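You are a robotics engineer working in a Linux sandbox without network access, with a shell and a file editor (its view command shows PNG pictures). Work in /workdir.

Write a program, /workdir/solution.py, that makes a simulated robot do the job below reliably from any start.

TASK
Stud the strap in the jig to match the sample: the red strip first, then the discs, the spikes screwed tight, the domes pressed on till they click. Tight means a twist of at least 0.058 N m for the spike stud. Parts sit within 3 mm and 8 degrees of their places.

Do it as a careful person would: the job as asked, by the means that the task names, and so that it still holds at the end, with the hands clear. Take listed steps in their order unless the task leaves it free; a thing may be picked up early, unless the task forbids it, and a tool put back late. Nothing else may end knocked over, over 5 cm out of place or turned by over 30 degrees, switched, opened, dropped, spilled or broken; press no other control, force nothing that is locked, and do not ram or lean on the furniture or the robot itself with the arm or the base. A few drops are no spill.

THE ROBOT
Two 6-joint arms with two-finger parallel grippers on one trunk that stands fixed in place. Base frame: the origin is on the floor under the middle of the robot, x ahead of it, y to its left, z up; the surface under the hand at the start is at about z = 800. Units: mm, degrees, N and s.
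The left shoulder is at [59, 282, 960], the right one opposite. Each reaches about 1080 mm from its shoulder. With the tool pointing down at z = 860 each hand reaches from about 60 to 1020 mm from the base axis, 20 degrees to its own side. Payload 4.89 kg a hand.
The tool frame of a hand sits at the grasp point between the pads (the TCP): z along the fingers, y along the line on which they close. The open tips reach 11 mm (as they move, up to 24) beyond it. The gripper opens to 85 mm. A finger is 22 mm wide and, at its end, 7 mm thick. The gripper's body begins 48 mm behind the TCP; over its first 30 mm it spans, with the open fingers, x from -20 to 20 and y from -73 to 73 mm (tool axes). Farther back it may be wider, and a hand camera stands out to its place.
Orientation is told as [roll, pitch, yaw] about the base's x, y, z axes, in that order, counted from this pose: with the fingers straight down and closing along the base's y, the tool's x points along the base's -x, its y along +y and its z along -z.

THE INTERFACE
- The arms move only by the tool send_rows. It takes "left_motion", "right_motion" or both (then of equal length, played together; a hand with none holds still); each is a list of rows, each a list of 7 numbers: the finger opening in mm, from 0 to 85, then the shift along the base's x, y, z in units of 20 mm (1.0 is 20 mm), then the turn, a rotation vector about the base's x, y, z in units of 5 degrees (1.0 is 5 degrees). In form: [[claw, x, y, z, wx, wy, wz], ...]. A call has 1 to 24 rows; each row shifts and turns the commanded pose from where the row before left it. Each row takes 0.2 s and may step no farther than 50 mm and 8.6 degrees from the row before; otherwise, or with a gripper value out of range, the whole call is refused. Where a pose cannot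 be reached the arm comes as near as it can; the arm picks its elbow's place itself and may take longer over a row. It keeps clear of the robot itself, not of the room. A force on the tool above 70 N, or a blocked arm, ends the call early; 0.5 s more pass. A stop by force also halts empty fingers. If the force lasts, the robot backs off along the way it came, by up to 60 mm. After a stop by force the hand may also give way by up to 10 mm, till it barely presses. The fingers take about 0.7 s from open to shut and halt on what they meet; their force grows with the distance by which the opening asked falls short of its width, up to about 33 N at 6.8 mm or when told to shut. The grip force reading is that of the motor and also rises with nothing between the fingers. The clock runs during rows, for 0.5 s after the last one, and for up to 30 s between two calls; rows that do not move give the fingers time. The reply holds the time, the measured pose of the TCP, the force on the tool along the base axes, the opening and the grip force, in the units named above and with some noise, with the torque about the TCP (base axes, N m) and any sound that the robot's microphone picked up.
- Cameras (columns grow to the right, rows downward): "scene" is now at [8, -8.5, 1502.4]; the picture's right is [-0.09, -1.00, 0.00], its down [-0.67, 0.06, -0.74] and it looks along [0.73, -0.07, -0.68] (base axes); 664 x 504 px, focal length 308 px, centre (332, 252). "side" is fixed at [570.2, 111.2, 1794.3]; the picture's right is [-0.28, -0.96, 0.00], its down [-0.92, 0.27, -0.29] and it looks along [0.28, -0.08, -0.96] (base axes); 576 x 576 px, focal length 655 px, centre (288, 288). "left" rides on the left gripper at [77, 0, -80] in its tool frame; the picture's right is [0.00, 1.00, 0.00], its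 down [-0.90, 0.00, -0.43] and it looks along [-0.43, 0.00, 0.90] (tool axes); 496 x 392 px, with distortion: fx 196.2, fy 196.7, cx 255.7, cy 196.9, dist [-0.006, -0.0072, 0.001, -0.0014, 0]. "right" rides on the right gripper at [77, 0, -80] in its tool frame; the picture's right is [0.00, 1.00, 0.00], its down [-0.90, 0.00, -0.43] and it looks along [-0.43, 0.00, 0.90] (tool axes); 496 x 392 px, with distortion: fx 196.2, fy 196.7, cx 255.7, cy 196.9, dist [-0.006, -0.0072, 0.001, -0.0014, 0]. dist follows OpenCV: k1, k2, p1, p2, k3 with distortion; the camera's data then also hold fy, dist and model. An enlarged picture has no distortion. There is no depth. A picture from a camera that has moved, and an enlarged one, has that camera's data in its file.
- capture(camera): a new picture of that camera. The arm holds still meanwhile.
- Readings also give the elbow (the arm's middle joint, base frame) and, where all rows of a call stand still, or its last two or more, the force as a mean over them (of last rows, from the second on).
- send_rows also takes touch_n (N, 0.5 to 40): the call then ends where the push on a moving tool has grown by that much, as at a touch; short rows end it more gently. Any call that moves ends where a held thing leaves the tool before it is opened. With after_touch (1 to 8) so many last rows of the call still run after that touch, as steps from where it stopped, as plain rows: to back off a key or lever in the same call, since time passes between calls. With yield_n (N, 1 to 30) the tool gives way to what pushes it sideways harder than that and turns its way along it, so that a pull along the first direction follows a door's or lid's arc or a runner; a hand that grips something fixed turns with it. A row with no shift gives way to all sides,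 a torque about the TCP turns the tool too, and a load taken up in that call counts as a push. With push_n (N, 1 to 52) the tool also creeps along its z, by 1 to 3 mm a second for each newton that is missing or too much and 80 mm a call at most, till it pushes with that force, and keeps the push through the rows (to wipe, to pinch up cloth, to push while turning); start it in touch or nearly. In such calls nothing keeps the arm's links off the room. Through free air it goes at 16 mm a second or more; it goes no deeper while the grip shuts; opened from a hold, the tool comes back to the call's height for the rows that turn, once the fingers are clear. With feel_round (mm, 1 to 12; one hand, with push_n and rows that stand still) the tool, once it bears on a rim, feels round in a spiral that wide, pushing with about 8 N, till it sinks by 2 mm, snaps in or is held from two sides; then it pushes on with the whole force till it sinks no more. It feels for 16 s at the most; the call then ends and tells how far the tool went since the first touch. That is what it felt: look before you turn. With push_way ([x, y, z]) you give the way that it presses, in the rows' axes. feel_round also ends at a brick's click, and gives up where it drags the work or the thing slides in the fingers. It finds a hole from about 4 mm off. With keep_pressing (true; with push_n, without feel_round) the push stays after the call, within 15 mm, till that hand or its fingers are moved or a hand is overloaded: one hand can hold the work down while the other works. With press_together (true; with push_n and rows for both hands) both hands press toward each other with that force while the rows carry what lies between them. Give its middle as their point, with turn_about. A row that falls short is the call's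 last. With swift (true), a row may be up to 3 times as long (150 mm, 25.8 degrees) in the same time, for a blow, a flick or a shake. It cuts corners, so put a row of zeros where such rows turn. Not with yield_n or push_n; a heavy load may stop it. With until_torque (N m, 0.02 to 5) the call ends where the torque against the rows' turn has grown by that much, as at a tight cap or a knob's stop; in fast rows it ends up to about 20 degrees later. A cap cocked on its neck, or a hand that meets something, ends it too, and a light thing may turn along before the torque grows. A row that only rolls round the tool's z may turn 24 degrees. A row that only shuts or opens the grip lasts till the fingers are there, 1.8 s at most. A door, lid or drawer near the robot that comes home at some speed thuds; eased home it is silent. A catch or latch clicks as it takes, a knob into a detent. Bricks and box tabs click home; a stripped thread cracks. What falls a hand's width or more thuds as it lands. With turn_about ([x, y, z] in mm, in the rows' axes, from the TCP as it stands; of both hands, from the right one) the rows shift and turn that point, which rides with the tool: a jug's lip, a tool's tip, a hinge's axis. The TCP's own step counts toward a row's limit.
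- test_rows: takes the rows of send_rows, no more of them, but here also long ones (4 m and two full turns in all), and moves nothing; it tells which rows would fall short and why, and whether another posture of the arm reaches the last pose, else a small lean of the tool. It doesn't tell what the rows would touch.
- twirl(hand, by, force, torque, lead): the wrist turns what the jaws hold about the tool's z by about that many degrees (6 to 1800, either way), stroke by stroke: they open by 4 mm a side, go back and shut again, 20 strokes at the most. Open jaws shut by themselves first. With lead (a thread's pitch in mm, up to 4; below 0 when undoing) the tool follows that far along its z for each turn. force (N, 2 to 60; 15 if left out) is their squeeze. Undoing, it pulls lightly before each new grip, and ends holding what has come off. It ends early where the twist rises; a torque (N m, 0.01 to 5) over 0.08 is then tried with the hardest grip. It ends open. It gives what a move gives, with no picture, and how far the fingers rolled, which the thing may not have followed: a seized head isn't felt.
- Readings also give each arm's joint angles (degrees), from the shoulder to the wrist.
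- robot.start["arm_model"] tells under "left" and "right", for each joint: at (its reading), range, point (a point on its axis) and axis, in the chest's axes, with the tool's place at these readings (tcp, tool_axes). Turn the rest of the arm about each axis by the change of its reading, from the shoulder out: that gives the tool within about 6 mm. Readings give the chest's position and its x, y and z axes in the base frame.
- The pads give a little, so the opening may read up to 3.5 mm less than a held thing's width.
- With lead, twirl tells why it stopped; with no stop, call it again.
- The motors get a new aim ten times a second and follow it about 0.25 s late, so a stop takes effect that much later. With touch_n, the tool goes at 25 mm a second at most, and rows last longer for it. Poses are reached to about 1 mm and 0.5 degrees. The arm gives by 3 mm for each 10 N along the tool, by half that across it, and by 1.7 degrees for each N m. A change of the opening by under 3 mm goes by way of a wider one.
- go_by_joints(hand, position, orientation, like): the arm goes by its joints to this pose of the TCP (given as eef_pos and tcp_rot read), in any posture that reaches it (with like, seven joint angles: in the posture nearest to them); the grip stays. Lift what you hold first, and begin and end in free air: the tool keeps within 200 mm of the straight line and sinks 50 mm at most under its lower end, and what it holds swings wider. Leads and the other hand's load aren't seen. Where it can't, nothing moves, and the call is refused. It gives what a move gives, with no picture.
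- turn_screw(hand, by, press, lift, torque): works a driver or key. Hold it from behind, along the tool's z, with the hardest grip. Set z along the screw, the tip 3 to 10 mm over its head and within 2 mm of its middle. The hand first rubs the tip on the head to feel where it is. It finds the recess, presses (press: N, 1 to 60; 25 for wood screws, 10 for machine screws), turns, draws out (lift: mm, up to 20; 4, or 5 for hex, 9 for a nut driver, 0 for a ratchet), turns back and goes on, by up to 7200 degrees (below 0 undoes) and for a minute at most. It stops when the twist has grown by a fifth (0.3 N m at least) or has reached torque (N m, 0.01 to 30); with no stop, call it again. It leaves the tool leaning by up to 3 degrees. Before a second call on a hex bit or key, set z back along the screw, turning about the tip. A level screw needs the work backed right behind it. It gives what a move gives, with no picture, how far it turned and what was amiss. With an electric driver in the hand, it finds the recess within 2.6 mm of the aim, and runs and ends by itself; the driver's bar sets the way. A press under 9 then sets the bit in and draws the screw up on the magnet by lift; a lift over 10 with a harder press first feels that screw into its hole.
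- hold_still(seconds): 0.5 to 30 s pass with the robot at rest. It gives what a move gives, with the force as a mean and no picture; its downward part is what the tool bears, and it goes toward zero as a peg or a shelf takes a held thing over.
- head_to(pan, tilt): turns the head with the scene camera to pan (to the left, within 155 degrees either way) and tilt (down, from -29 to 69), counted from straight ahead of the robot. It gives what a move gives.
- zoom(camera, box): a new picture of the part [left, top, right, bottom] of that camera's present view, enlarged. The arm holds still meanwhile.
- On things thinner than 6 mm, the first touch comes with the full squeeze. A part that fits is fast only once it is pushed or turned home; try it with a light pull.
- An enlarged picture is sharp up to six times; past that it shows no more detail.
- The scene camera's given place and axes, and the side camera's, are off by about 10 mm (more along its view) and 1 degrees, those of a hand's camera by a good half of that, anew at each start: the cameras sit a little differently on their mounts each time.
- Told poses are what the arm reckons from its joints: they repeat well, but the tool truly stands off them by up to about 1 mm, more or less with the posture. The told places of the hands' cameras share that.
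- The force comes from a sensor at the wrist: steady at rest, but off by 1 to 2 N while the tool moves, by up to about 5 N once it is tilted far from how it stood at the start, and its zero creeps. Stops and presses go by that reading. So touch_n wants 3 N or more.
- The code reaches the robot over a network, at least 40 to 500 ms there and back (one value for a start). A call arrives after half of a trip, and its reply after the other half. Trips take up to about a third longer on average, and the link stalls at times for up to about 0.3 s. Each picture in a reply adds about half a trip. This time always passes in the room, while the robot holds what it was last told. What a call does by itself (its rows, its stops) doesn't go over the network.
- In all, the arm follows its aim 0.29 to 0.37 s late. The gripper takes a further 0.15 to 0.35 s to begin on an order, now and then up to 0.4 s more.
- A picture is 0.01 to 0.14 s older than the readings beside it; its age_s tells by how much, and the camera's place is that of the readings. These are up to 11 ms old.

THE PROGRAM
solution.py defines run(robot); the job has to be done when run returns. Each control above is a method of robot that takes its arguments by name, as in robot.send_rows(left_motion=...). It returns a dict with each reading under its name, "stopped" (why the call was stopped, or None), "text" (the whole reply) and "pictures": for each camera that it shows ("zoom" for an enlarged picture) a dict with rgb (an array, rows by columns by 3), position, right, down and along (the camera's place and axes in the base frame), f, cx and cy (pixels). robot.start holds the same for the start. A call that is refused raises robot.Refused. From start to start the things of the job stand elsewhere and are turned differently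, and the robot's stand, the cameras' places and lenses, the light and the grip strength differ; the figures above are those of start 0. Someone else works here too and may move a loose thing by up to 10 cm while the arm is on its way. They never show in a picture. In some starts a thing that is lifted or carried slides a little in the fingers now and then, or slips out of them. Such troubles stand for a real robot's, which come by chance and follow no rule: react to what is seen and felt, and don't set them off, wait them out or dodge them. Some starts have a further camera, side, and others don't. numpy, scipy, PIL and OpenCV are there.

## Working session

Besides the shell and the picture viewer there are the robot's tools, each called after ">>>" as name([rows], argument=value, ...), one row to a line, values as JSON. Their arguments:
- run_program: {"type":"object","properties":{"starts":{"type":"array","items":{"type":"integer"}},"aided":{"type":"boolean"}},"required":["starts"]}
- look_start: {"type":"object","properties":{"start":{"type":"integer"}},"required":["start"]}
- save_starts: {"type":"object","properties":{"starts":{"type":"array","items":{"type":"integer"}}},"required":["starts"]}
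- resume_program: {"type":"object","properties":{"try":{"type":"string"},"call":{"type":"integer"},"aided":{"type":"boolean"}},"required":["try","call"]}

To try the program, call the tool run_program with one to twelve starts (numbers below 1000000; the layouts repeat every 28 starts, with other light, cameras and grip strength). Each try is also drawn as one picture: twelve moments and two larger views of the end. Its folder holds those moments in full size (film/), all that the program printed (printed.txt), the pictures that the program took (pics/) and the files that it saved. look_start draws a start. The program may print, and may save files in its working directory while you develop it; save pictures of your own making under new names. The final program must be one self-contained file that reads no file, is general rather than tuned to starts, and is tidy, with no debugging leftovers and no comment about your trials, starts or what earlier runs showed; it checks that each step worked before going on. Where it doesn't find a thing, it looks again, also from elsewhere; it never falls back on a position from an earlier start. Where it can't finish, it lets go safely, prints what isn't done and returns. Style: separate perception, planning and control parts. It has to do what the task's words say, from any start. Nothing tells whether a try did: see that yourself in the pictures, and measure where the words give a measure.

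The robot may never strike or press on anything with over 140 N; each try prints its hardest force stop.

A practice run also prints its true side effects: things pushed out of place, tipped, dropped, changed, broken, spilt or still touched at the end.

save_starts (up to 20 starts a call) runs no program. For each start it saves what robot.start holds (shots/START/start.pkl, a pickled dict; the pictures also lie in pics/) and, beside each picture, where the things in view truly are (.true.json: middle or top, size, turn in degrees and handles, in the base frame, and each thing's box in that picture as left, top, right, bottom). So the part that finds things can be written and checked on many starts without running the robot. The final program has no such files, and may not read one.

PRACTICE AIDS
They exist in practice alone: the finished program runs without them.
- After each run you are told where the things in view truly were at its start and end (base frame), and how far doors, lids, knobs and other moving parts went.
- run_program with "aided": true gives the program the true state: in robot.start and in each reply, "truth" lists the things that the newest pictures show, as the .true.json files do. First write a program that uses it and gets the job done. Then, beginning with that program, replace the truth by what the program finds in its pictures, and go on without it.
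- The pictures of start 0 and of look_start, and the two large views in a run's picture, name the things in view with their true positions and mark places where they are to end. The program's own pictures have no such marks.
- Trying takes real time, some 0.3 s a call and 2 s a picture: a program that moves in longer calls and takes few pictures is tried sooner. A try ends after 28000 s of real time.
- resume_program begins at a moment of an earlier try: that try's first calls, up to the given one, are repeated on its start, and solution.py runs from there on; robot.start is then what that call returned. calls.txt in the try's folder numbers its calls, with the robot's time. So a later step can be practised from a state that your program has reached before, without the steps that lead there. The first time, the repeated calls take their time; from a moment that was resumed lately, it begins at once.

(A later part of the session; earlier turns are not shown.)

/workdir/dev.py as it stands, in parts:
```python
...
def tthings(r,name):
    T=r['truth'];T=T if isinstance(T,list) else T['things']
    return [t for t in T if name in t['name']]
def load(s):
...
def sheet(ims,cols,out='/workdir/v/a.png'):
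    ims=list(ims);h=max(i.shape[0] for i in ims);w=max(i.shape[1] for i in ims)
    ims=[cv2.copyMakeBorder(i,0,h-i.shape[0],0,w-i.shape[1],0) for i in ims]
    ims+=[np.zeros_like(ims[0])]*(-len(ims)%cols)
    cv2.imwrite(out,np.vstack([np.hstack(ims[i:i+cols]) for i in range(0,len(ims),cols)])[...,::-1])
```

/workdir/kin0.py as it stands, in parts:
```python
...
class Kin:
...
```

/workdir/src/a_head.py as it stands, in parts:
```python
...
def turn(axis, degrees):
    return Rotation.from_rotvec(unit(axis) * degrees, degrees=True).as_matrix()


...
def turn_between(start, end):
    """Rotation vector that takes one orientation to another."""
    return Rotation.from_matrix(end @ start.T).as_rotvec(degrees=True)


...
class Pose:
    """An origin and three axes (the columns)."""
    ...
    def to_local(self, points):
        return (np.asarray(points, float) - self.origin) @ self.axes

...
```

View /workdir/runs/011_start3/pics/000_side.png

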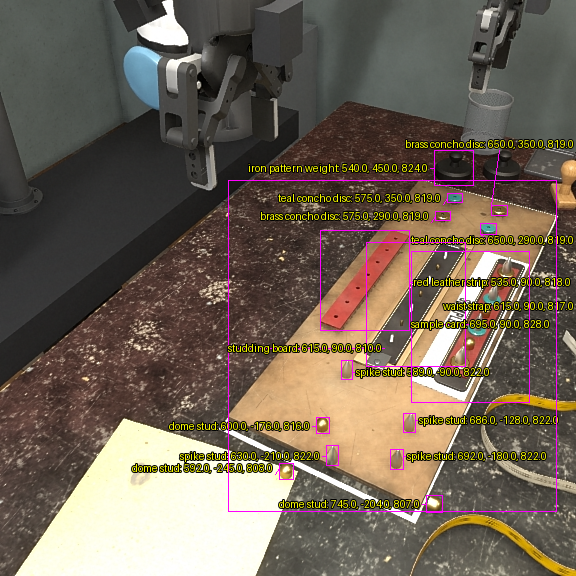

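```bash
cd /workdir && python -c "
from dev import *
D=load(3)
ims=[p.rgb for p in D['pics']('strip')][:2]+[p.rgb for p in D['pics']('sample')][:1]+[p.rgb for p in D['pics']('post')][:1]+[p.rgb for p in D['pics']('concho')][:2]
sheet(ims,3)
"
```

```text
(no output)
```

View /workdir/v/a.png

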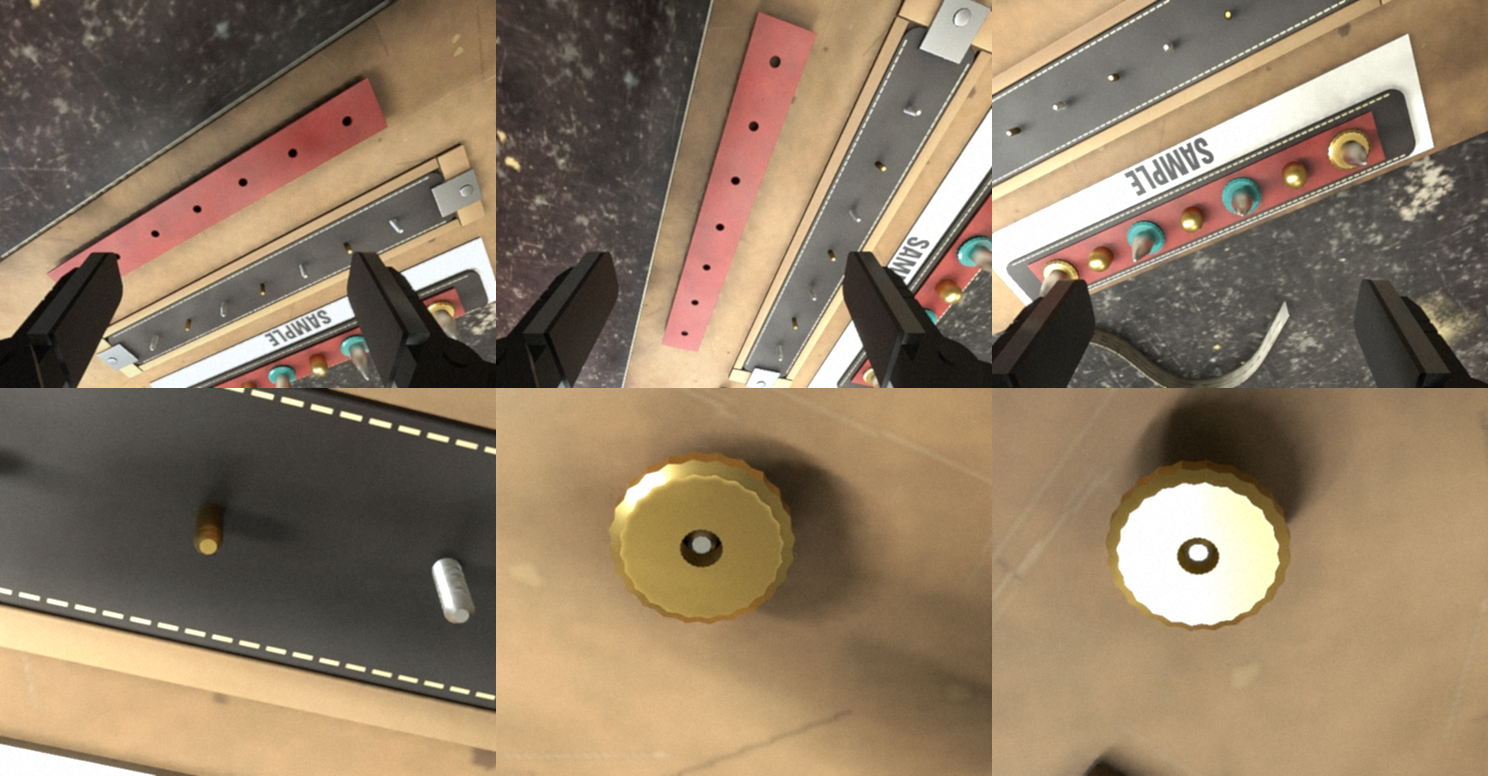

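```bash
cd /workdir && cat > lib2.py <<'EOF'
import sys; sys.path.insert(0,'/workdir')
from dev import *
from kin0 import Kin
TOOL_DOWN=np.diag([-1.,1.,-1.])
def tool(heading,lean=0.): return turn(UP,heading)@turn(Y_AXIS,-lean)@TOOL_DOWN
def tip_reach(w):
    s=-0.096+w/114;return 24+57*(np.sqrt(1-s*s)-0.995)
class H:
    def __init__(s,robot,side):
        s.r=robot;s.side=side;s.last=robot.start;s.claw=float(min(85,s.get('grip_width')));s.n=0
        s.shots=[]
        if s.get('grip_force')>5: s.claw=0.
        st=pickle.load(open('/workdir/shots/3/start.pkl','rb'))
        s.kin=Kin(st,side)
        s.mount=Pose(np.array([77,0,-80.]),np.array([[0,1,0],[-.9,0,-.435],[-.435,0,.9]]).T)
    def get(s,k): return s.last[s.side+'_'+k]
    @property
    def pose(s): return Pose(np.array(s.get('eef_pos'),float),Rotation.from_euler('xyz',s.get('tcp_rot'),degrees=True).as_matrix()@TOOL_DOWN)
    def show(s,tag=''):
        print(tag,'t',s.last['t'],s.get('eef_pos'),s.get('tcp_rot'),'F',s.get('force'),'T',s.get('ft_torque'),'g',s.get('grip_width'),s.get('grip_force'),'|',s.last['stopped'],'|',s.extra())
    def extra(s):
        return ' / '.join(l for l in s.last['text'].split('\n') if l and not l.startswith(('left_','right_','t:','chest','head pan')))
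    def rows(s,rows,**kw):
        s.last=s.r.send_rows(**{s.side+'_motion':[[float(x) for x in r] for r in rows]},**kw);return s.last
    def by(s,d,w=(0,0,0),step=40,ang=8,still=0,**kw):
        d=np.array(d,float);w=np.array(w,float)
        n=max(1,int(np.ceil(max(np.linalg.norm(d)/step,np.linalg.norm(w)/ang))))
        rows=[[s.claw,*(d/n/20),*(w/n/5)]]*n+[[s.claw,0,0,0,0,0,0]]*still
        for i in range(0,len(rows),24):
            s.rows(rows[i:i+24],**kw)
            if s.last['stopped']: break
        return s.last
    def to(s,T,claw=None,fine=False,**kw):
        if claw is not None: s.claw=claw
        p=s.pose;s.by(T.origin-p.origin,turn_between(p.axes,T.axes),**kw)
        if fine:
            for i in range(4):
                p=s.pose;d=T.origin-p.origin;w=turn_between(p.axes,T.axes)
                if abs(d).max()<=.55 and abs(w).max()<.35: break
                s.by(np.round(d),np.round(w*2)/2,still=1)
    def grip(s,c):
        s.claw=c;return s.rows([[c,0,0,0,0,0,0]])
    def still(s,n=2): return s.rows([[s.claw,0,0,0,0,0,0]]*n)
    def zoom(s,target,width,tag=''):
        c=(s.pose@s.mount).to_local(target)
        u,v=255.7+196.2*c[0]/c[2],196.9+196.7*c[1]/c[2];hw=max(41.5,196.2*width/2/c[2]);hh=hw*388/496
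        u=np.clip(u,hw,496-hw);v=np.clip(v,hh,392-hh)
        r=s.r.zoom(camera=s.side,box=[float(u-hw),float(v-hh),float(u+hw),float(v+hh)]);p=dict(r['pictures']['zoom'])
        p.update(side=s.side,tag=tag,tcp=s.pose.origin,R=s.pose.axes,truth=r.get('truth'),target=np.array(target,float),width=s.get('grip_width'));s.shots.append(p);return p
def tell(p,name,near=None):
    for t in tthings(p,name):
        if near is None or gap(t['centre'],near)<25: print('   truth',{k:v for k,v in t.items() if k not in('box','size')})
def save(*hands): pickle.dump(dict(shots=[p for h in hands for p in h.shots]),open('shots.pkl','wb'))
def P(x,y,z,R): return Pose(np.array([x,y,z],float),R)
EOF
cat > solution.py <<'EOF'
import sys; sys.path.insert(0,'/workdir')
from lib2 import *
def run(robot):
    L=H(robot,'left');Rr=H(robot,'right')
    Rr.to(P(500,-420,1080,tool(0)))
    for w in (0,12,24,30,40):
        L.to(P(535,300,809+24+12,tool(0)),claw=w,still=3);L.show('above %d'%w)
        L.by([0,0,-20],step=1.5,touch_n=4);L.show('touch');L.still(3);L.show('  still');print('   reach',L.pose.origin[2]-809,'model',tip_reach(w))
        L.by([0,0,12])
    L.by([0,0,40])
    R=tool(-90)
    L.to(P(535,90,880,R),claw=44)
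    L.to(P(535,90,816.0+tip_reach(30),R),fine=True);L.show('at strip')
    L.grip(0);L.show('gripped')
    tell(L.zoom([535,90,820],200,'strip'),'red')
    L.by([0,0,25]);L.show('lifted');tell(L.zoom([535,90,845],200,'strip'),'red')
    L.to(P(615,90,828+tip_reach(30),R),fine=True);L.show('over');tell(L.zoom([615,90,825],200,'strip'),'red')
    L.by([0,0,-17],step=1.5,touch_n=4);L.show('down');tell(L.zoom([615,90,815],200,'strip'),'red')
    L.grip(38);L.show('open');L.by([0,0,50]);tell(L.zoom([615,90,815],200,'strip'),'red')
    for (x,y),py in(((575,290),192),((575,350),124),((650,290),56),((650,350),-12)):
        R=tool(-90)
        L.to(P(x,y,880,R),claw=36)
        L.to(P(x,y,816.5+tip_reach(24),R),fine=True);L.show('at disc')
        L.grip(0);L.show('gripped');tell(L.zoom([x,y,820],60,'disc'),'concho',[x,y])
        L.by([0,0,25]);L.show('lifted');tell(L.zoom([x,y,845],60,'disc'),'concho',[x,y])
        L.to(P(615,py,828+tip_reach(24),R),fine=True);L.show('over');tell(L.zoom([615,py,828],60,'disc'),'concho',[615,py])
        L.by([0,0,-15],step=1.5,touch_n=4);L.show('down');tell(L.zoom([615,py,818],60,'disc'),'concho',[615,py])
        L.grip(32);L.show('open');L.by([0,0,50]);tell(L.zoom([615,py,818],60,'disc'),'concho',[615,py])
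    L.to(P(500,420,1080,tool(0)))
    save(L)
EOF
```

```text
(no output)
```

>>> run_program(starts=[3], aided=true)

```text
start 3: the program ran to its end; ended at 125 s after 94 calls; force stops 0; side effects: none; picture: runs/012_start3/film.png
truly, at the start (base frame, mm): red leather strip middle [535.0, 90.0, 818.0], turned -90.0 degrees; brass concho disc middle [575.0, 290.0, 819.0], turned 90.0 degrees; teal concho disc middle [575.0, 350.0, 819.0], turned 90.0 degrees; teal concho disc middle [650.0, 290.0, 819.0], turned 90.0 degrees; brass concho disc middle [650.0, 350.0, 819.0], turned 90.0 degrees; spike stud middle [686.0, -128.0, 822.0], turned -163.0 degrees; spike stud middle [692.0, -180.0, 822.0], turned -44.0 degrees; spike stud middle [589.0, -90.0, 822.0], turned 110.0 degrees; spike stud middle [630.0, -210.0, 822.0], turned 135.0 degrees; dome stud middle [592.0, -245.0, 808.0], turned -20.0 degrees; dome stud middle [745.0, -204.0, 807.0], turned -91.0 degrees; dome stud middle [600.0, -176.0, 816.0], turned 160.0 degrees; waist strap middle [615.0, 90.0, 817.0], turned -90.0 degrees; studding board middle [615.0, 90.0, 810.0], turned -90.0 degrees; sample card middle [695.0, 90.0, 828.0], turned -90.0 degrees; iron pattern weight middle [540.0, 450.0, 824.0], turned 90.0 degrees
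truly, at the end (base frame, mm): red leather strip middle [615.0, 90.0, 814.0], turned -90.0 degrees; brass concho disc middle [616.0, 192.0, 818.0], turned 90.0 degrees; teal concho disc middle [616.0, 123.0, 818.0], turned 90.0 degrees; teal concho disc middle [616.0, 55.0, 818.0], turned 75.0 degrees; brass concho disc middle [616.0, -12.0, 818.0], turned 90.0 degrees; spike stud middle [686.0, -128.0, 822.0], turned -163.0 degrees; spike stud middle [692.0, -180.0, 822.0], turned -44.0 degrees; spike stud middle [589.0, -90.0, 822.0], turned 110.0 degrees; spike stud middle [630.0, -210.0, 822.0], turned 135.0 degrees; dome stud middle [592.0, -245.0, 808.0], turned -20.0 degrees; dome stud middle [745.0, -204.0, 807.0], turned -91.0 degrees; dome stud middle [600.0, -176.0, 816.0], turned 160.0 degrees; iron pattern weight middle [540.0, 450.0, 824.0], turned 90.0 degrees; blank pattern card middle [525.0, -417.0, 801.0], turned 100.0 degrees; pen pot middle [550.0, 590.0, 849.0], turned 90.0 degrees; iron pattern weight middle [615.0, 495.0, 824.0], turned 90.0 degrees
he row's line, as far along as the tool got
   truth {'name': 'teal concho disc', 'centre': [616.0, 55.0, 818.0], 'yaw': 75.0, 'tilt': 0, 'foot_top_z': [816.0, 820.0]}
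open t 104.0 [615.1, 56.2, 839.8] [-0.1, 0.0, -90.0] F [-0.4, -0.3, 1.1] T [0.06, -0.08, 0.0] g 32.3 0.1 | None | left joints allow a turn about the tool's z of: [100.0, -240.0]
   truth {'name': 'teal concho disc', 'centre': [616.0, 55.0, 818.0], 'yaw': 75.0, 'tilt': 0, 'foot_top_z': [816.0, 820.0]}
at disc t 109.0 [650.4, 350.2, 840.0] [-0.1, 0.0, -90.0] F [0.2, -0.2, 0.9] T [0.04, 0.01, 0.01] g 36.3 0.0 | None | left joints allow a turn about the tool's z of: [80.0, -270.0]
gripped t 110.6 [650.3, 350.1, 839.9] [-0.1, 0.0, -90.0] F [0.1, -0.1, 0.9] T [0.03, -0.01, 0.01] g 23.9 40.4 | None | left joints allow a turn about the tool's z of: [80.0, -270.0]
   truth {'name': 'brass concho disc', 'centre': [650.0, 350.0, 819.0], 'yaw': 90.0, 'tilt': 1, 'foot_top_z': [817.0, 821.0]}
lifted t 111.8 [650.2, 350.2, 865.3] [-0.1, 0.0, -90.0] F [0.0, 0.0, 0.0] T [0.01, -0.01, 0.0] g 23.9 40.4 | None | left joints allow a turn about the tool's z of: [80.0, -270.0]
   truth {'name': 'brass concho disc', 'centre': [650.0, 350.0, 844.0], 'yaw': 90.0, 'tilt': 1, 'foot_top_z': [842.0, 847.0]}
over t 114.9 [615.1, -12.0, 851.9] [-0.1, 0.0, -90.0] F [0.3, 0.3, 0.4] T [-0.05, 0.04, 0.01] g 23.9 40.1 | None | left joints allow a turn about the tool's z of: [110.0, -230.0]
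   truth {'name': 'brass concho disc', 'centre': [616.0, -12.0, 831.0], 'yaw': 90.0, 'tilt': 1, 'foot_top_z': [829.0, 833.0]}
down t 118.1 [615.2, -11.7, 839.9] [-0.1, 0.0, -90.0] F [0.3, -0.2, 1.2] T [0.01, 0.01, -0.03] g 23.9 40.8 | stopped in row 10 (left hand): the force on the tool changed by as much as was asked; the commanded pose now lies on the row's line, as far along as the tool got | left joints allow a turn about the tool's z of: [110.0, -230.0] / stopped in row 10 (left hand): the force on the tool changed by as much as was asked; the commanded pose now lies on the row's line, as far along as the tool got
   truth {'name': 'brass concho disc', 'centre': [616.0, -12.0, 819.0], 'yaw': 90.0, 'tilt': 1, 'foot_top_z': [817.0, 821.0]}
open t 119.8 [615.2, -11.7, 839.9] [-0.1, 0.0, -90.0] F [0.2, -0.2, 0.3] T [0.03, 0.02, -0.01] g 31.5 0.1 | None | left joints allow a turn about the tool's z of: [110.0, -230.0]
   truth {'name': 'brass concho disc', 'centre': [616.0, -12.0, 818.0], 'yaw': 90.0, 'tilt': 0, 'foot_top_z': [816.0, 820.0]}
```

```bash
cd /workdir && sed -e 's/| left joints allow.*//' -e 's/the force on the tool changed.*got/TOUCH/' runs/012_start3/printed.txt | cut -c1-220 | head -75
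```

```text
above 0 t 4.8 [534.7, 300.2, 845.1] [-0.1, -0.2, -0.1] F [0.0, -0.4, 0.8] T [0.06, 0.0, 0.0] g 0.0 24.9 | None 
touch t 7.9 [534.7, 299.9, 832.7] [-0.1, -0.2, -0.1] F [-0.2, -0.4, 1.0] T [0.08, -0.06, -0.01] g 0.0 24.5 | stopped in row 12 (left hand): TOUCH 
  still t 9.3 [534.7, 299.9, 832.7] [-0.1, -0.2, -0.1] F [-0.4, -0.3, 1.0] T [0.07, -0.06, -0.01] g 0.0 25.2 | None 
   reach 23.700000000000045 model 24.02173603583484
above 12 t 11.9 [534.9, 300.1, 844.7] [-0.1, 0.2, -0.1] F [0.2, -0.5, -0.2] T [0.07, 0.01, 0.0] g 12.0 0.1 | None 
touch t 14.9 [535.3, 299.9, 833.1] [-0.1, 0.2, -0.1] F [0.1, -0.1, 1.1] T [0.04, 0.0, 0.0] g 12.0 0.1 | stopped in row 12 (left hand): TOUCH 
  still t 16.4 [535.2, 299.9, 833.1] [-0.1, 0.2, -0.1] F [-0.3, 0.0, 0.6] T [0.01, -0.03, 0.0] g 12.0 0.0 | None 
   reach 24.100000000000023 model 24.2825544738544
above 24 t 19.0 [535.2, 299.9, 845.3] [-0.1, 0.2, -0.1] F [-0.4, -0.6, 0.2] T [0.07, -0.05, -0.01] g 23.9 0.1 | None 
touch t 22.0 [535.4, 300.4, 832.8] [-0.1, 0.2, -0.1] F [0.0, -0.9, 0.7] T [0.11, -0.01, 0.0] g 23.9 0.1 | stopped in row 12 (left hand): TOUCH 
  still t 23.4 [535.4, 300.4, 832.8] [-0.1, 0.2, -0.1] F [-0.3, -0.3, 0.9] T [0.03, -0.02, 0.01] g 23.9 0.2 | None 
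   reach 23.799999999999955 model 23.909952238390453
above 30 t 26.1 [535.1, 300.2, 844.8] [0.3, -0.3, 0.3] F [-0.1, -0.2, 0.1] T [0.02, -0.03, -0.03] g 30.0 0.0 | None 
touch t 29.0 [535.4, 300.2, 832.4] [0.2, -0.3, 0.3] F [-0.4, 0.1, 1.2] T [0.01, -0.05, 0.02] g 30.0 0.0 | stopped in row 11 (left hand): TOUCH 
  still t 30.4 [535.3, 300.2, 832.4] [0.3, -0.3, 0.3] F [-0.2, 0.1, 0.8] T [-0.01, -0.05, 0.02] g 30.0 0.0 | None 
   reach 23.399999999999977 model 23.483017900990067
above 40 t 33.1 [535.6, 299.0, 845.3] [-0.1, 0.2, -0.1] F [0.1, -0.2, -0.2] T [0.02, 0.01, 0.01] g 39.9 0.0 | None 
touch t 36.2 [535.3, 299.6, 831.3] [-0.1, 0.2, -0.1] F [0.1, 0.1, 1.3] T [0.01, 0.02, 0.01] g 39.9 0.1 | stopped in row 12 (left hand): TOUCH 
  still t 37.6 [535.3, 299.6, 831.3] [-0.1, 0.2, -0.1] F [-0.3, -0.1, 0.9] T [0.03, -0.04, 0.0] g 39.9 0.1 | None 
   reach 22.299999999999955 model 22.402485573999112
at strip t 44.2 [535.1, 89.9, 839.6] [0.3, 0.2, -90.0] F [-0.2, -0.3, 0.8] T [0.05, -0.04, 0.02] g 44.1 0.2 | None 
gripped t 45.9 [535.2, 90.1, 839.6] [0.4, 0.1, -89.9] F [0.1, -0.2, 0.8] T [0.0, -0.01, 0.02] g 30.0 41.3 | None 
   truth {'name': 'red leather strip', 'centre': [536.0, 90.0, 818.0], 'yaw': -90.0, 'tilt': 0, 'foot_top_z': [817.0, 820.0]}
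lifted t 47.1 [535.4, 90.4, 864.2] [0.3, 0.1, -90.0] F [-0.7, -0.5, 0.3] T [0.07, -0.1, 0.0] g 30.0 41.2 | None 
   truth {'name': 'red leather strip', 'centre': [536.0, 90.0, 843.0], 'yaw': -90.0, 'tilt': 0, 'foot_top_z': [842.0, 845.0]}
over t 48.8 [614.8, 90.2, 851.6] [-0.1, 0.1, -90.0] F [-0.1, 0.1, -0.6] T [-0.02, -0.01, -0.01] g 30.0 41.1 | None 
   truth {'name': 'red leather strip', 'centre': [615.0, 90.0, 831.0], 'yaw': -90.0, 'tilt': 0, 'foot_top_z': [829.0, 832.0]}
down t 52.5 [614.7, 90.0, 836.5] [0.0, 0.1, -90.0] F [0.0, -0.2, 1.4] T [0.02, 0.01, 0.02] g 30.0 41.4 | stopped in row 12 (left hand): TOUCH 
   truth {'name': 'red leather strip', 'centre': [615.0, 90.0, 815.0], 'yaw': -90.0, 'tilt': 0, 'foot_top_z': [814.0, 817.0]}
open t 54.2 [614.7, 90.0, 836.5] [0.0, 0.1, -90.0] F [-0.1, -0.4, 0.8] T [0.06, -0.01, 0.01] g 38.4 0.1 | None 
   truth {'name': 'red leather strip', 'centre': [615.0, 90.0, 814.0], 'yaw': -90.0, 'tilt': 0, 'foot_top_z': [813.0, 816.0]}
at disc t 61.2 [574.7, 290.1, 840.4] [0.2, -0.2, -90.1] F [0.3, -0.7, 0.6] T [0.1, 0.04, 0.01] g 36.3 0.0 | None 
gripped t 62.8 [574.7, 290.1, 840.5] [0.2, -0.2, -90.1] F [0.0, -0.8, 0.5] T [0.11, 0.0, 0.0] g 23.9 41.0 | None 
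   truth {'name': 'brass concho disc', 'centre': [575.0, 290.0, 819.0], 'yaw': 90.0, 'tilt': 0, 'foot_top_z': [817.0, 821.0]}
lifted t 64.1 [574.5, 289.8, 865.7] [0.1, -0.2, -90.1] F [-0.1, -0.3, -0.6] T [0.06, 0.0, -0.02] g 23.9 8.0 | None 
   truth {'name': 'brass concho disc', 'centre': [575.0, 290.0, 844.0], 'yaw': 90.0, 'tilt': 0, 'foot_top_z': [842.0, 846.0]}
over t 65.9 [615.2, 192.0, 851.6] [-0.1, 0.0, -90.0] F [0.2, -0.1, 0.2] T [0.01, 0.05, 0.0] g 23.9 40.5 | None 
   truth {'name': 'brass concho disc', 'centre': [615.0, 192.0, 830.0], 'yaw': 90.0, 'tilt': 0, 'foot_top_z': [828.0, 832.0]}
down t 69.1 [615.2, 191.8, 839.9] [0.0, 0.0, -90.0] F [0.2, -0.2, 1.1] T [0.01, -0.01, 0.0] g 23.9 40.8 | stopped in row 10 (left hand): TOUCH 
   truth {'name': 'brass concho disc', 'centre': [616.0, 192.0, 818.0], 'yaw': 90.0, 'tilt': 0, 'foot_top_z': [816.0, 820.0]}
open t 70.7 [615.2, 191.8, 839.9] [-0.1, 0.0, -90.0] F [-0.1, -0.2, 0.5] T [0.03, -0.03, 0.0] g 31.5 0.0 | None 
   truth {'name': 'brass concho disc', 'centre': [616.0, 192.0, 818.0], 'yaw': 90.0, 'tilt': 0, 'foot_top_z': [816.0, 820.0]}
at disc t 76.2 [574.8, 350.4, 840.3] [0.0, 0.0, -90.0] F [-0.1, -0.1, 1.2] T [0.03, -0.04, 0.01] g 35.7 0.0 | None 
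gripped t 77.8 [574.9, 350.4, 840.3] [0.0, 0.0, -90.0] F [0.0, 0.1, 1.0] T [-0.02, -0.01, 0.01] g 23.9 41.4 | None 
   truth {'name': 'teal concho disc', 'centre': [575.0, 350.0, 819.0], 'yaw': 90.0, 'tilt': 1, 'foot_top_z': [817.0, 821.0]}
lifted t 79.1 [574.5, 350.5, 865.3] [-0.1, 0.0, -90.0] F [-0.4, -0.3, 0.0] T [0.05, -0.06, 0.0] g 23.9 41.0 | None 
   truth {'name': 'teal concho disc', 'centre': [575.0, 350.0, 844.0], 'yaw': 90.0, 'tilt': 1, 'foot_top_z': [842.0, 846.0]}
over t 82.6 [615.1, 123.5, 851.9] [-0.1, 0.0, -90.0] F [0.2, 0.1, -0.2] T [-0.01, 0.02, -0.01] g 23.9 40.9 | None 
   truth {'name': 'teal concho disc', 'centre': [616.0, 123.0, 831.0], 'yaw': 90.0, 'tilt': 1, 'foot_top_z': [829.0, 833.0]}
down t 85.7 [615.4, 123.6, 839.9] [0.0, 0.0, -90.0] F [-0.6, -0.7, 0.9] T [0.1, -0.07, 0.02] g 23.9 41.4 | stopped in row 10 (left hand): TOUCH 
   truth {'name': 'teal concho disc', 'centre': [616.0, 123.0, 819.0], 'yaw': 90.0, 'tilt': 1, 'foot_top_z': [816.0, 821.0]}
open t 87.3 [615.4, 123.6, 839.9] [0.0, 0.0, -90.0] F [-0.4, -0.6, 0.5] T [0.07, -0.04, 0.02] g 31.5 0.1 | None 
   truth {'name': 'teal concho disc', 'centre': [616.0, 123.0, 818.0], 'yaw': 90.0, 'tilt': 0, 'foot_top_z': [816.0, 820.0]}
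at disc t 92.9 [650.1, 290.3, 840.4] [-0.1, 0.0, -90.0] F [-0.2, -0.7, 0.8] T [0.12, -0.04, 0.0] g 35.7 0.0 | None 
gripped t 94.4 [650.0, 290.3, 840.4] [-0.1, 0.0, -90.0] F [0.0, -0.6, 0.6] T [0.1, -0.02, 0.0] g 23.9 40.4 | None 
   truth {'name': 'teal concho disc', 'centre': [650.0, 290.0, 819.0], 'yaw': 90.0, 'tilt': 1, 'foot_top_z': [817.0, 821.0]}
lifted t 95.6 [649.9, 290.5, 866.1] [-0.1, 0.0, -90.0] F [0.0, -0.1, 0.0] T [0.01, -0.03, -0.01] g 23.9 40.4 | None 
   truth {'name': 'teal concho disc', 'centre': [650.0, 290.0, 845.0], 'yaw': 90.0, 'tilt': 1, 'foot_top_z': [843.0, 847.0]}
over t 99.2 [615.0, 56.0, 852.1] [-0.1, 0.0, -90.0] F [-0.2, -0.2, 0.1] T [0.06, -0.03, 0.0] g 23.1 41.0 | None 
   truth {'name': 'teal concho disc', 'centre': [616.0, 55.0, 830.0], 'yaw': 75.0, 'tilt': 0, 'foot_top_z': [828.0, 833.0]}
down t 102.4 [615.1, 56.2, 839.8] [-0.1, 0.0, -90.0] F [-0.3, -0.5, 1.5] T [0.06, -0.1, 0.0] g 23.1 40.9 | stopped in row 10 (left hand): TOUCH 
   truth {'name': 'teal concho disc', 'centre': [616.0, 55.0, 818.0], 'yaw': 75.0, 'tilt': 0, 'foot_top_z': [816.0, 820.0]}
open t 104.0 [615.1, 56.2, 839.8] [-0.1, 0.0, -90.0] F [-0.4, -0.3, 1.1] T [0.06, -0.08, 0.0] g 32.3 0.1 | None 
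   truth {'name': 'teal concho disc', 'centre': [616.0, 55.0, 818.0], 'yaw': 75.0, 'tilt': 0, 'foot_top_z': [816.0, 820.0]}
at disc t 109.0 [650.4, 350.2, 840.0] [-0.1, 0.0, -90.0] F [0.2, -0.2, 0.9] T [0.04, 0.01, 0.01] g 36.3 0.0 | None 
gripped t 110.6 [650.3, 350.1, 839.9] [-0.1, 0.0, -90.0] F [0.1, -0.1, 0.9] T [0.03, -0.01, 0.01] g 23.9 40.4 | None 
   truth {'name': 'brass concho disc', 'centre': [650.0, 350.0, 819.0], 'yaw': 90.0, 'tilt': 1, 'foot_top_z': [817.0, 821.0]}
lifted t 111.8 [650.2, 350.2, 865.3] [-0.1, 0.0, -90.0] F [0.0, 0.0, 0.0] T [0.01, -0.01, 0.0] g 23.9 40.4 | None 
   truth {'name': 'brass concho disc', 'centre': [650.0, 350.0, 844.0], 'yaw': 90.0, 'tilt': 1, 'foot_top_z': [842.0, 847.0]}
over t 114.9 [615.1, -12.0, 851.9] [-0.1, 0.0, -90.0] F [0.3, 0.3, 0.4] T [-0.05, 0.04, 0.01] g 23.9 40.1 | None 
   truth {'name': 'brass concho disc', 'centre': [616.0, -12.0, 831.0], 'yaw': 90.0, 'tilt': 1, 'foot_top_z': [829.0, 833.0]}
down t 118.1 [615.2, -11.7, 839.9] [-0.1, 0.0, -90.0] F [0.3, -0.2, 1.2] T [0.01, 0.01, -0.03] g 23.9 40.8 | stopped in row 10 (left hand): TOUCH 
   truth {'name': 'brass concho disc', 'centre': [616.0, -12.0, 819.0], 'yaw': 90.0, 'tilt': 1, 'foot_top_z': [817.0, 821.0]}
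open t 119.8 [615.2, -11.7, 839.9] [-0.1, 0.0, -90.0] F [0.2, -0.2, 0.3] T [0.03, 0.02, -0.01] g 31.5 0.1 | None 
   truth {'name': 'brass concho disc', 'centre': [616.0, -12.0, 818.0], 'yaw': 90.0, 'tilt': 0, 'foot_top_z': [816.0, 820.0]}
```

```bash
cd /workdir && python -c "
from dev import *
D=pickle.load(open('runs/012_start3/shots.pkl','rb'))
sheet([p['rgb'] for p in D['shots']][:9],3)
"
```

```text
(no output)
```

View /workdir/v/a.png

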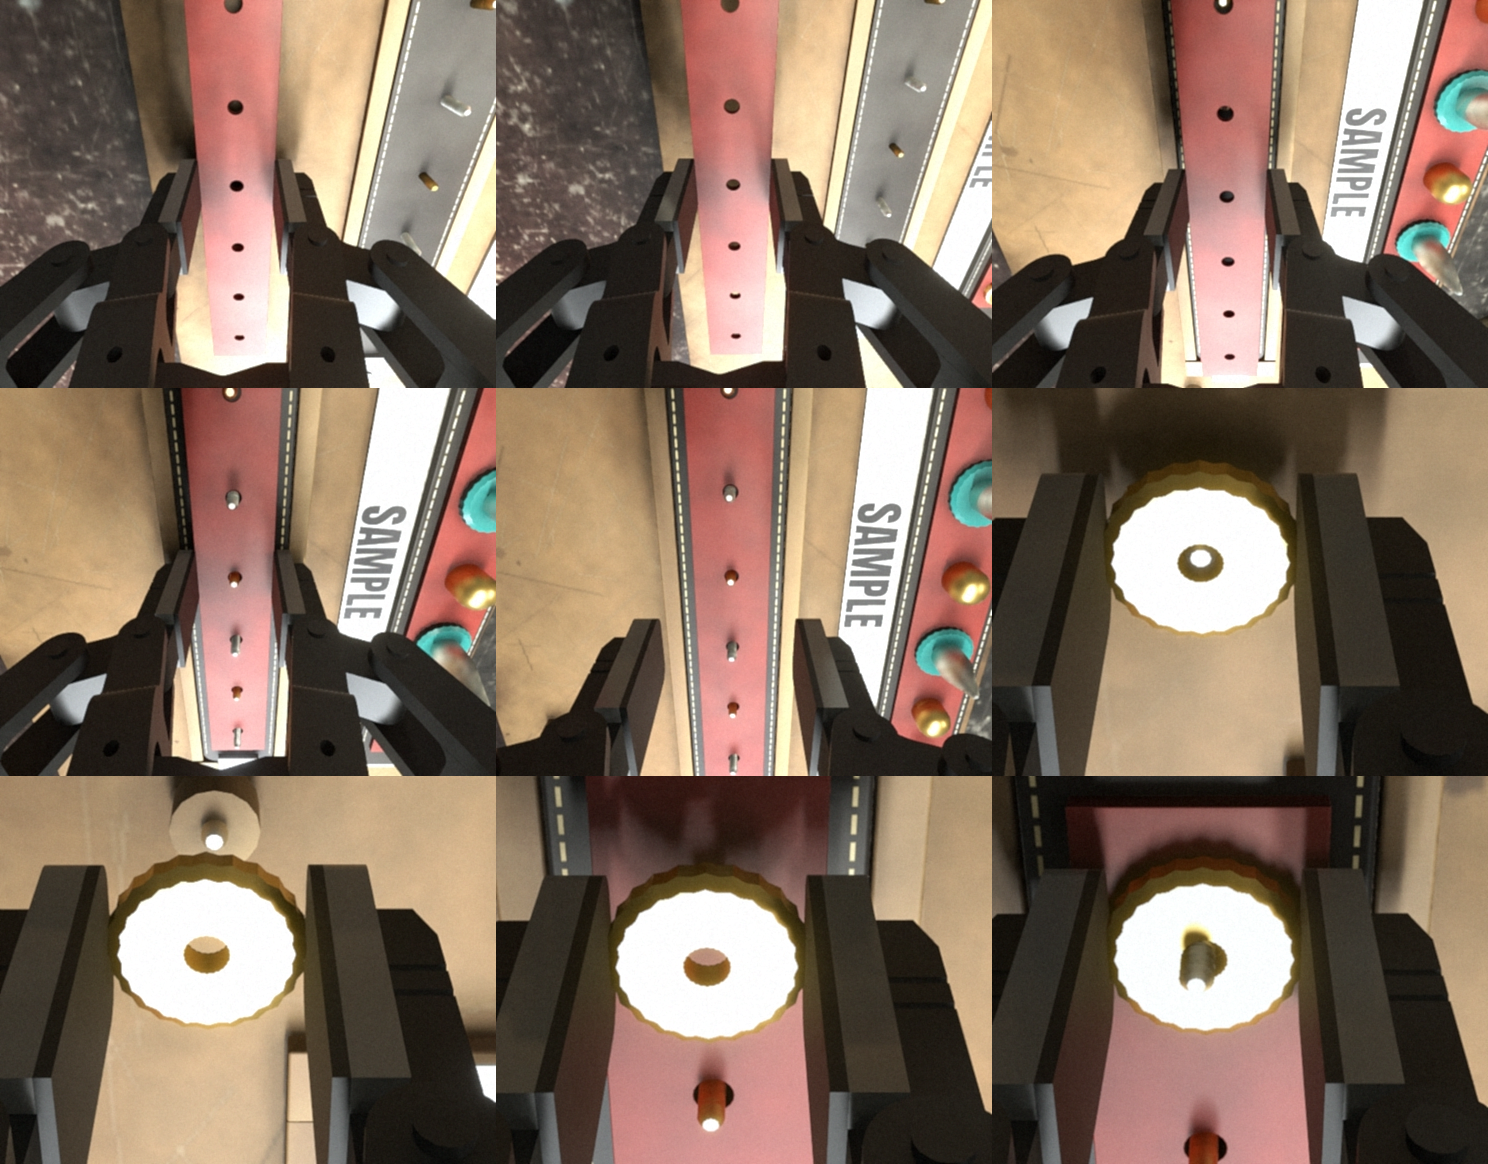

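```bash
cd /workdir && sed -i "s/    def extra(s):/    def extra(s):\n        return ' \/ '.join(l for l in s.last['text'].split('\\\\n') if l and not l.startswith(('left_','right_','t:','chest','head pan','left joints','right joints','stopped')))\n    def extra0(s):/; s/'|',s.last\['stopped'\],'|'/'|',(s.last['stopped'] or '')[:150].replace('the force on the tool changed by as much as was asked','TOUCH').split('; the comm')[0],'|'/" lib2.py && cat > solution.py <<'EOF'
import sys; sys.path.insert(0,'/workdir')
from lib2 import *
def run(robot):
    h=H(robot,'right')
    R=tool(0)
    x,y,py=589,-90,-12
    h.to(P(x,y,900,R),claw=26)
    h.to(P(x,y,810.5+tip_reach(12),R),fine=True);h.show('at spike')
    h.grip(0);h.show('gripped');tell(h.zoom([x,y,820],60,'s'),'spike',[x,y])
    h.by([0,0,35]);h.show('lifted');tell(h.zoom([x,y,855],60,'s'),'spike',[x,y])
    h.to(P(615,py,829+tip_reach(12),R),fine=True);h.show('over');tell(h.zoom([615,py,830],60,'s'),'spike',[615,py])
    h.by([0,0,-10],step=.7,touch_n=4);h.show('down');tell(h.zoom([615,py,830],60,'s'),'spike',[615,py])
    for i in range(3):
        h.last=robot.twirl(hand='right',by=360,torque=0.075,lead=0.8);h.show('twirl');print({k:v for k,v in h.last.items() if not k.startswith(('left_','right_','chest','head','pictures','text','truth'))})
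        tell(h.zoom([615,py,830],60,'s'),'spike',[615,py])
    h.claw=26;h.by([0,0,60]);tell(h.zoom([615,py,830],60,'s'),'spike',[615,py])
    x,y,py=600,-176,22
    R=tool(90)
    h.to(P(x,y,900,R),claw=26)
    h.to(P(x,y,810.5+tip_reach(14),R),fine=True);h.show('at dome')
    h.grip(0);h.show('gripped');tell(h.zoom([x,y,820],60,'s'),'dome',[x,y])
    h.by([0,0,50]);h.show('lifted');tell(h.zoom([x,y,865],60,'s'),'dome',[x,y])
    h.to(P(615,py,860+tip_reach(14),R))
    h.to(P(615,py,826+tip_reach(14),R),fine=True);h.show('over');tell(h.zoom([615,py,830],60,'s'),'dome',[615,py])
    h.by([0,0,-10],step=.7,touch_n=4);h.show('down');tell(h.zoom([615,py,830],60,'s'),'dome',[615,py])
    for f in (5,10,15,20,25,30):
        h.rows([[0,0,0,0,0,0,0]]*5,push_n=f);h.show('push %d'%f);tell(h.zoom([615,py,830],60,'s'),'dome',[615,py])
    h.grip(24);h.by([0,0,60]);tell(h.zoom([615,py,830],60,'s'),'dome',[615,py])
    save(h)
EOF
```

```text
(no output)
```

>>> resume_program(try="012_start3", call=94, aided=true)

```text
start 3: the program ran to its end; ended at 267 s after 51 calls; force stops 0; side effects: none; picture: runs/013_start3/film.png
truly, at the start (base frame, mm): red leather strip middle [535.0, 90.0, 818.0], turned -90.0 degrees; brass concho disc middle [575.0, 290.0, 819.0], turned 90.0 degrees; teal concho disc middle [575.0, 350.0, 819.0], turned 90.0 degrees; teal concho disc middle [650.0, 290.0, 819.0], turned 90.0 degrees; brass concho disc middle [650.0, 350.0, 819.0], turned 90.0 degrees; spike stud middle [686.0, -128.0, 822.0], turned -163.0 degrees; spike stud middle [692.0, -180.0, 822.0], turned -44.0 degrees; spike stud middle [589.0, -90.0, 822.0], turned 110.0 degrees; spike stud middle [630.0, -210.0, 822.0], turned 135.0 degrees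; dome stud middle [592.0, -245.0, 808.0], turned -20.0 degrees; dome stud middle [745.0, -204.0, 807.0], turned -91.0 degrees; dome stud middle [600.0, -176.0, 816.0], turned 160.0 degrees; waist strap middle [615.0, 90.0, 817.0], turned -90.0 degrees; studding board middle [615.0, 90.0, 810.0], turned -90.0 degrees; sample card middle [695.0, 90.0, 828.0], turned -90.0 degrees; iron pattern weight middle [540.0, 450.0, 824.0], turned 90.0 degrees
truly, at the end (base frame, mm): red leather strip middle [616.0, 90.0, 814.0], turned -90.0 degrees; brass concho disc middle [615.0, 193.0, 818.0], turned 90.0 degrees; teal concho disc middle [615.0, 124.0, 818.0], turned 90.0 degrees; teal concho disc middle [616.0, 56.0, 818.0], turned 75.0 degrees; brass concho disc middle [615.0, -11.0, 818.0], turned 90.0 degrees; spike stud middle [686.0, -128.0, 822.0], turned -163.0 degrees; spike stud middle [692.0, -180.0, 822.0], turned -44.0 degrees; spike stud middle [615.0, -11.0, 835.0], turned 109.0 degrees; spike stud middle [630.0, -210.0, 822.0], turned 135.0 degrees; dome stud middle [592.0, -245.0, 808.0], turned -20.0 degrees; dome stud middle [745.0, -204.0, 807.0], turned -91.0 degrees; dome stud middle [615.0, 23.0, 823.0], turned 162.0 degrees; waist strap middle [615.0, 91.0, 817.0], turned -90.0 degrees; studding board middle [615.0, 90.0, 810.0], turned -90.0 degrees; sample card middle [695.0, 90.0, 828.0], turned -90.0 degrees; iron pattern weight middle [540.0, 450.0, 824.0], turned 90.0 degrees
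 | 
gripped t 239.2 [599.9, -175.9, 834.5] [0.2, -0.1, 89.9] F [0.4, -0.4, 0.5] T [0.03, 0.09, -0.01] g 14.1 40.7 |  | 
   truth {'name': 'dome stud', 'centre': [600.0, -176.0, 816.0], 'yaw': 161.0, 'tilt': 0, 'foot_top_z': [809.0, 823.0]}
lifted t 240.7 [599.7, -176.1, 884.6] [0.5, -0.1, 89.9] F [-0.3, -0.8, 0.4] T [0.11, -0.02, -0.01] g 14.1 41.0 |  | 
   truth {'name': 'dome stud', 'centre': [600.0, -176.0, 866.0], 'yaw': 161.0, 'tilt': 0, 'foot_top_z': [859.0, 873.0]}
over t 246.2 [615.1, 22.3, 850.3] [0.1, 0.2, 89.9] F [-0.1, -0.4, 0.6] T [0.06, 0.02, -0.01] g 14.1 41.0 |  | 
   truth {'name': 'dome stud', 'centre': [615.0, 22.0, 832.0], 'yaw': 161.0, 'tilt': 0, 'foot_top_z': [825.0, 839.0]}
down t 250.4 [614.5, 23.0, 841.5] [0.1, 0.1, 89.9] F [-0.3, -0.3, 1.2] T [0.07, -0.02, 0.01] g 14.1 41.2 | stopped in row 15 (right hand): TOUCH | heard: snap
   truth {'name': 'dome stud', 'centre': [614.0, 23.0, 823.0], 'yaw': 161.0, 'tilt': 0, 'foot_top_z': [816.0, 830.0]}
push 5 t 252.5 [614.5, 23.0, 841.4] [0.1, 0.2, 89.9] F [-1.2, -1.2, 4.9] T [0.09, -0.02, 0.01] g 14.1 41.2 |  | 
   truth {'name': 'dome stud', 'centre': [615.0, 23.0, 823.0], 'yaw': 161.0, 'tilt': 0, 'foot_top_z': [816.0, 830.0]}
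push 10 t 254.6 [614.7, 23.0, 841.4] [0.1, 0.2, 89.9] F [-1.8, -1.6, 9.4] T [0.02, 0.05, 0.02] g 14.1 40.8 |  | 
   truth {'name': 'dome stud', 'centre': [615.0, 23.0, 823.0], 'yaw': 161.0, 'tilt': 0, 'foot_top_z': [816.0, 830.0]}
push 15 t 256.6 [615.0, 23.0, 841.3] [0.0, 0.2, 89.9] F [-2.8, -2.0, 15.2] T [-0.08, 0.09, 0.0] g 14.1 40.5 |  | 
   truth {'name': 'dome stud', 'centre': [615.0, 23.0, 823.0], 'yaw': 161.0, 'tilt': 0, 'foot_top_z': [816.0, 830.0]}
push 20 t 258.7 [615.0, 22.6, 841.4] [-0.2, 0.1, 89.8] F [-1.3, -2.6, 21.1] T [-0.05, 0.11, -0.01] g 14.1 41.3 |  | 
   truth {'name': 'dome stud', 'centre': [615.0, 23.0, 823.0], 'yaw': 161.0, 'tilt': 0, 'foot_top_z': [816.0, 830.0]}
push 25 t 260.7 [615.5, 22.8, 839.9] [-0.2, 0.1, 89.8] F [-2.5, -3.4, 24.9] T [-0.03, 0.13, -0.01] g 14.1 40.5 |  | 
   truth {'name': 'dome stud', 'centre': [615.0, 23.0, 823.0], 'yaw': 162.0, 'tilt': 0, 'foot_top_z': [816.0, 830.0]}
push 30 t 262.8 [615.5, 22.8, 839.9] [-0.2, 0.1, 89.8] F [-3.5, -3.8, 29.7] T [-0.09, 0.16, -0.01] g 14.1 41.1 |  | 
   truth {'name': 'dome stud', 'centre': [615.0, 23.0, 823.0], 'yaw': 162.0, 'tilt': 0, 'foot_top_z': [816.0, 830.0]}
   truth {'name': 'dome stud', 'centre': [615.0, 23.0, 823.0], 'yaw': 162.0, 'tilt': 0, 'foot_top_z': [816.0, 830.0]}
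```

```bash
cd /workdir && cat runs/013_start3/printed.txt | cut -c1-420 | head -32; cat runs/013_start3/calls.txt | tail -55 | cut -c1-150 | head -30
```

```text
at spike t 131.2 [588.8, -89.6, 834.9] [-0.2, 0.2, 0.0] F [0.2, -0.3, 0.9] T [0.04, 0.06, 0.02] g 26.5 0.1 |  | 
gripped t 132.8 [588.8, -89.6, 834.8] [-0.2, 0.2, 0.0] F [0.5, -0.6, 1.2] T [0.09, 0.1, 0.02] g 12.4 41.3 |  | 
   truth {'name': 'spike stud', 'centre': [589.0, -90.0, 822.0], 'yaw': 110.0, 'tilt': 0, 'foot_top_z': [809.0, 835.0]}
lifted t 134.1 [588.5, -89.7, 869.6] [-0.2, 0.2, 0.0] F [0.1, -0.8, 0.6] T [0.1, 0.03, -0.03] g 12.4 41.0 |  | 
   truth {'name': 'spike stud', 'centre': [589.0, -90.0, 857.0], 'yaw': 110.0, 'tilt': 0, 'foot_top_z': [844.0, 870.0]}
over t 135.8 [614.8, -11.8, 853.5] [-0.2, 0.2, 0.0] F [0.7, -0.5, 0.5] T [0.08, 0.11, 0.0] g 12.4 40.8 |  | 
   truth {'name': 'spike stud', 'centre': [615.0, -12.0, 841.0], 'yaw': 110.0, 'tilt': 0, 'foot_top_z': [828.0, 853.0]}
down t 138.6 [614.7, -11.9, 849.8] [-0.1, 0.2, 0.0] F [0.2, 0.1, 1.0] T [0.0, 0.0, 0.0] g 12.4 41.0 | stopped in row 10 (right hand): TOUCH | 
   truth {'name': 'spike stud', 'centre': [615.0, -12.0, 837.0], 'yaw': 110.0, 'tilt': 0, 'foot_top_z': [824.0, 850.0]}
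twirl t 167.9 [614.4, -11.5, 849.6] [0.1, -0.1, 0.2] F [0.2, 0.1, 0.6] T [-0.03, 0.03, -0.02] g 19.1 0.1 |  | fingers rolled: 360.0 / strokes: 4
{'stopped': None, 't': 167.9, 'fingers rolled': 360.0, 'strokes': 4}
   truth {'name': 'spike stud', 'centre': [615.0, -12.0, 836.0], 'yaw': 109.0, 'tilt': 0, 'foot_top_z': [823.0, 849.0]}
twirl t 197.9 [614.9, -11.4, 849.4] [0.4, -0.2, -0.1] F [0.2, -0.2, -0.2] T [0.04, 0.05, 0.0] g 19.1 0.1 |  | fingers rolled: 360.0 / strokes: 4
{'stopped': None, 't': 197.9, 'fingers rolled': 360.0, 'strokes': 4}
   truth {'name': 'spike stud', 'centre': [614.0, -11.0, 836.0], 'yaw': 109.0, 'tilt': 0, 'foot_top_z': [823.0, 848.0]}
twirl t 227.8 [614.6, -11.4, 849.0] [0.7, -0.2, 0.2] F [0.0, 0.1, 0.4] T [-0.01, 0.03, 0.0] g 19.1 0.1 |  | fingers rolled: 360.0 / strokes: 4
{'stopped': None, 't': 227.8, 'fingers rolled': 360.0, 'strokes': 4}
   truth {'name': 'spike stud', 'centre': [614.0, -11.0, 835.0], 'yaw': 109.0, 'tilt': 0, 'foot_top_z': [822.0, 848.0]}
   truth {'name': 'spike stud', 'centre': [614.0, -11.0, 835.0], 'yaw': 109.0, 'tilt': 0, 'foot_top_z': [822.0, 848.0]}
at dome t 237.6 [599.9, -175.9, 834.5] [0.2, -0.1, 89.9] F [-0.1, -0.4, 0.3] T [0.04, 0.02, 0.0] g 26.0 0.1 |  | 
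gripped t 239.2 [599.9, -175.9, 834.5] [0.2, -0.1, 89.9] F [0.4, -0.4, 0.5] T [0.03, 0.09, -0.01] g 14.1 40.7 |  | 
   truth {'name': 'dome stud', 'centre': [600.0, -176.0, 816.0], 'yaw': 161.0, 'tilt': 0, 'foot_top_z': [809.0, 823.0]}
lifted t 240.7 [599.7, -176.1, 884.6] [0.5, -0.1, 89.9] F [-0.3, -0.8, 0.4] T [0.11, -0.02, -0.01] g 14.1 41.0 |  | 
   truth {'name': 'dome stud', 'centre': [600.0, -176.0, 866.0], 'yaw': 161.0, 'tilt': 0, 'foot_top_z': [859.0, 873.0]}
over t 246.2 [615.1, 22.3, 850.3] [0.1, 0.2, 89.9] F [-0.1, -0.4, 0.6] T [0.06, 0.02, -0.01] g 14.1 41.0 |  | 
   truth {'name': 'dome stud', 'centre': [615.0, 22.0, 832.0], 'yaw': 161.0, 'tilt': 0, 'foot_top_z': [825.0, 839.0]}
down t 250.4 [614.5, 23.0, 841.5] [0.1, 0.1, 89.9] F [-0.3, -0.3, 1.2] T [0.07, -0.02, 0.01] g 14.1 41.2 | stopped in row 15 (right hand): TOUCH | heard: snap
   truth {'name': 'dome stud', 'centre': [614.0, 23.0, 823.0], 'yaw': 161.0, 'tilt': 0, 'foot_top_z': [816.0, 830.0]}
push 5 t 252.5 [614.5, 23.0, 841.4] [0.1, 0.2, 89.9] F [-1.2, -1.2, 4.9] T [0.09, -0.02, 0.01] g 14.1 41.2 |  | 
   truth {'name': 'dome stud', 'centre': [615.0, 23.0, 823.0], 'yaw': 161.0, 'tilt': 0, 'foot_top_z': [816.0, 830.0]}
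push 10 t 254.6 [614.7, 23.0, 841.4] [0.1, 0.2, 89.9] F [-1.8, -1.6, 9.4] T [0.02, 0.05, 0.02] g 14.1 40.8 |  | 
   truth {'name': 'dome stud', 'centre': [615.0, 23.0, 823.0], 'yaw': 161.0, 'tilt': 0, 'foot_top_z': [816.0, 830.0]}
91 119.8 s send_rows
92 121.0 s send_rows
93 121.2 s zoom
94 124.7 s send_rows
95 127.5 s send_rows
96 128.8 s send_rows
97 130.0 s send_rows
98 131.2 s send_rows
99 132.8 s send_rows
100 133.0 s zoom
101 134.1 s send_rows
102 134.3 s zoom
103 135.8 s send_rows
104 135.9 s zoom
105 138.6 s send_rows
106 138.7 s zoom
107 167.9 s twirl
108 168.1 s zoom
109 197.9 s twirl
110 198.1 s zoom
111 227.8 s twirl
112 227.9 s zoom
113 229.2 s send_rows
114 229.4 s zoom
115 232.7 s send_rows
116 233.9 s send_rows
117 235.2 s send_rows
118 236.3 s send_rows
119 237.6 s send_rows
120 239.2 s send_rows
```

```bash
cd /workdir && python -c "
from dev import *
D=pickle.load(open('runs/013_start3/shots.pkl','rb'))
s=[cv2.resize(p['rgb'],None,fx=.75,fy=.75,interpolation=cv2.INTER_AREA) for p in D['shots']]
sheet(s[:12]+s[-4:],4)
"
```

```text
(no output)
```

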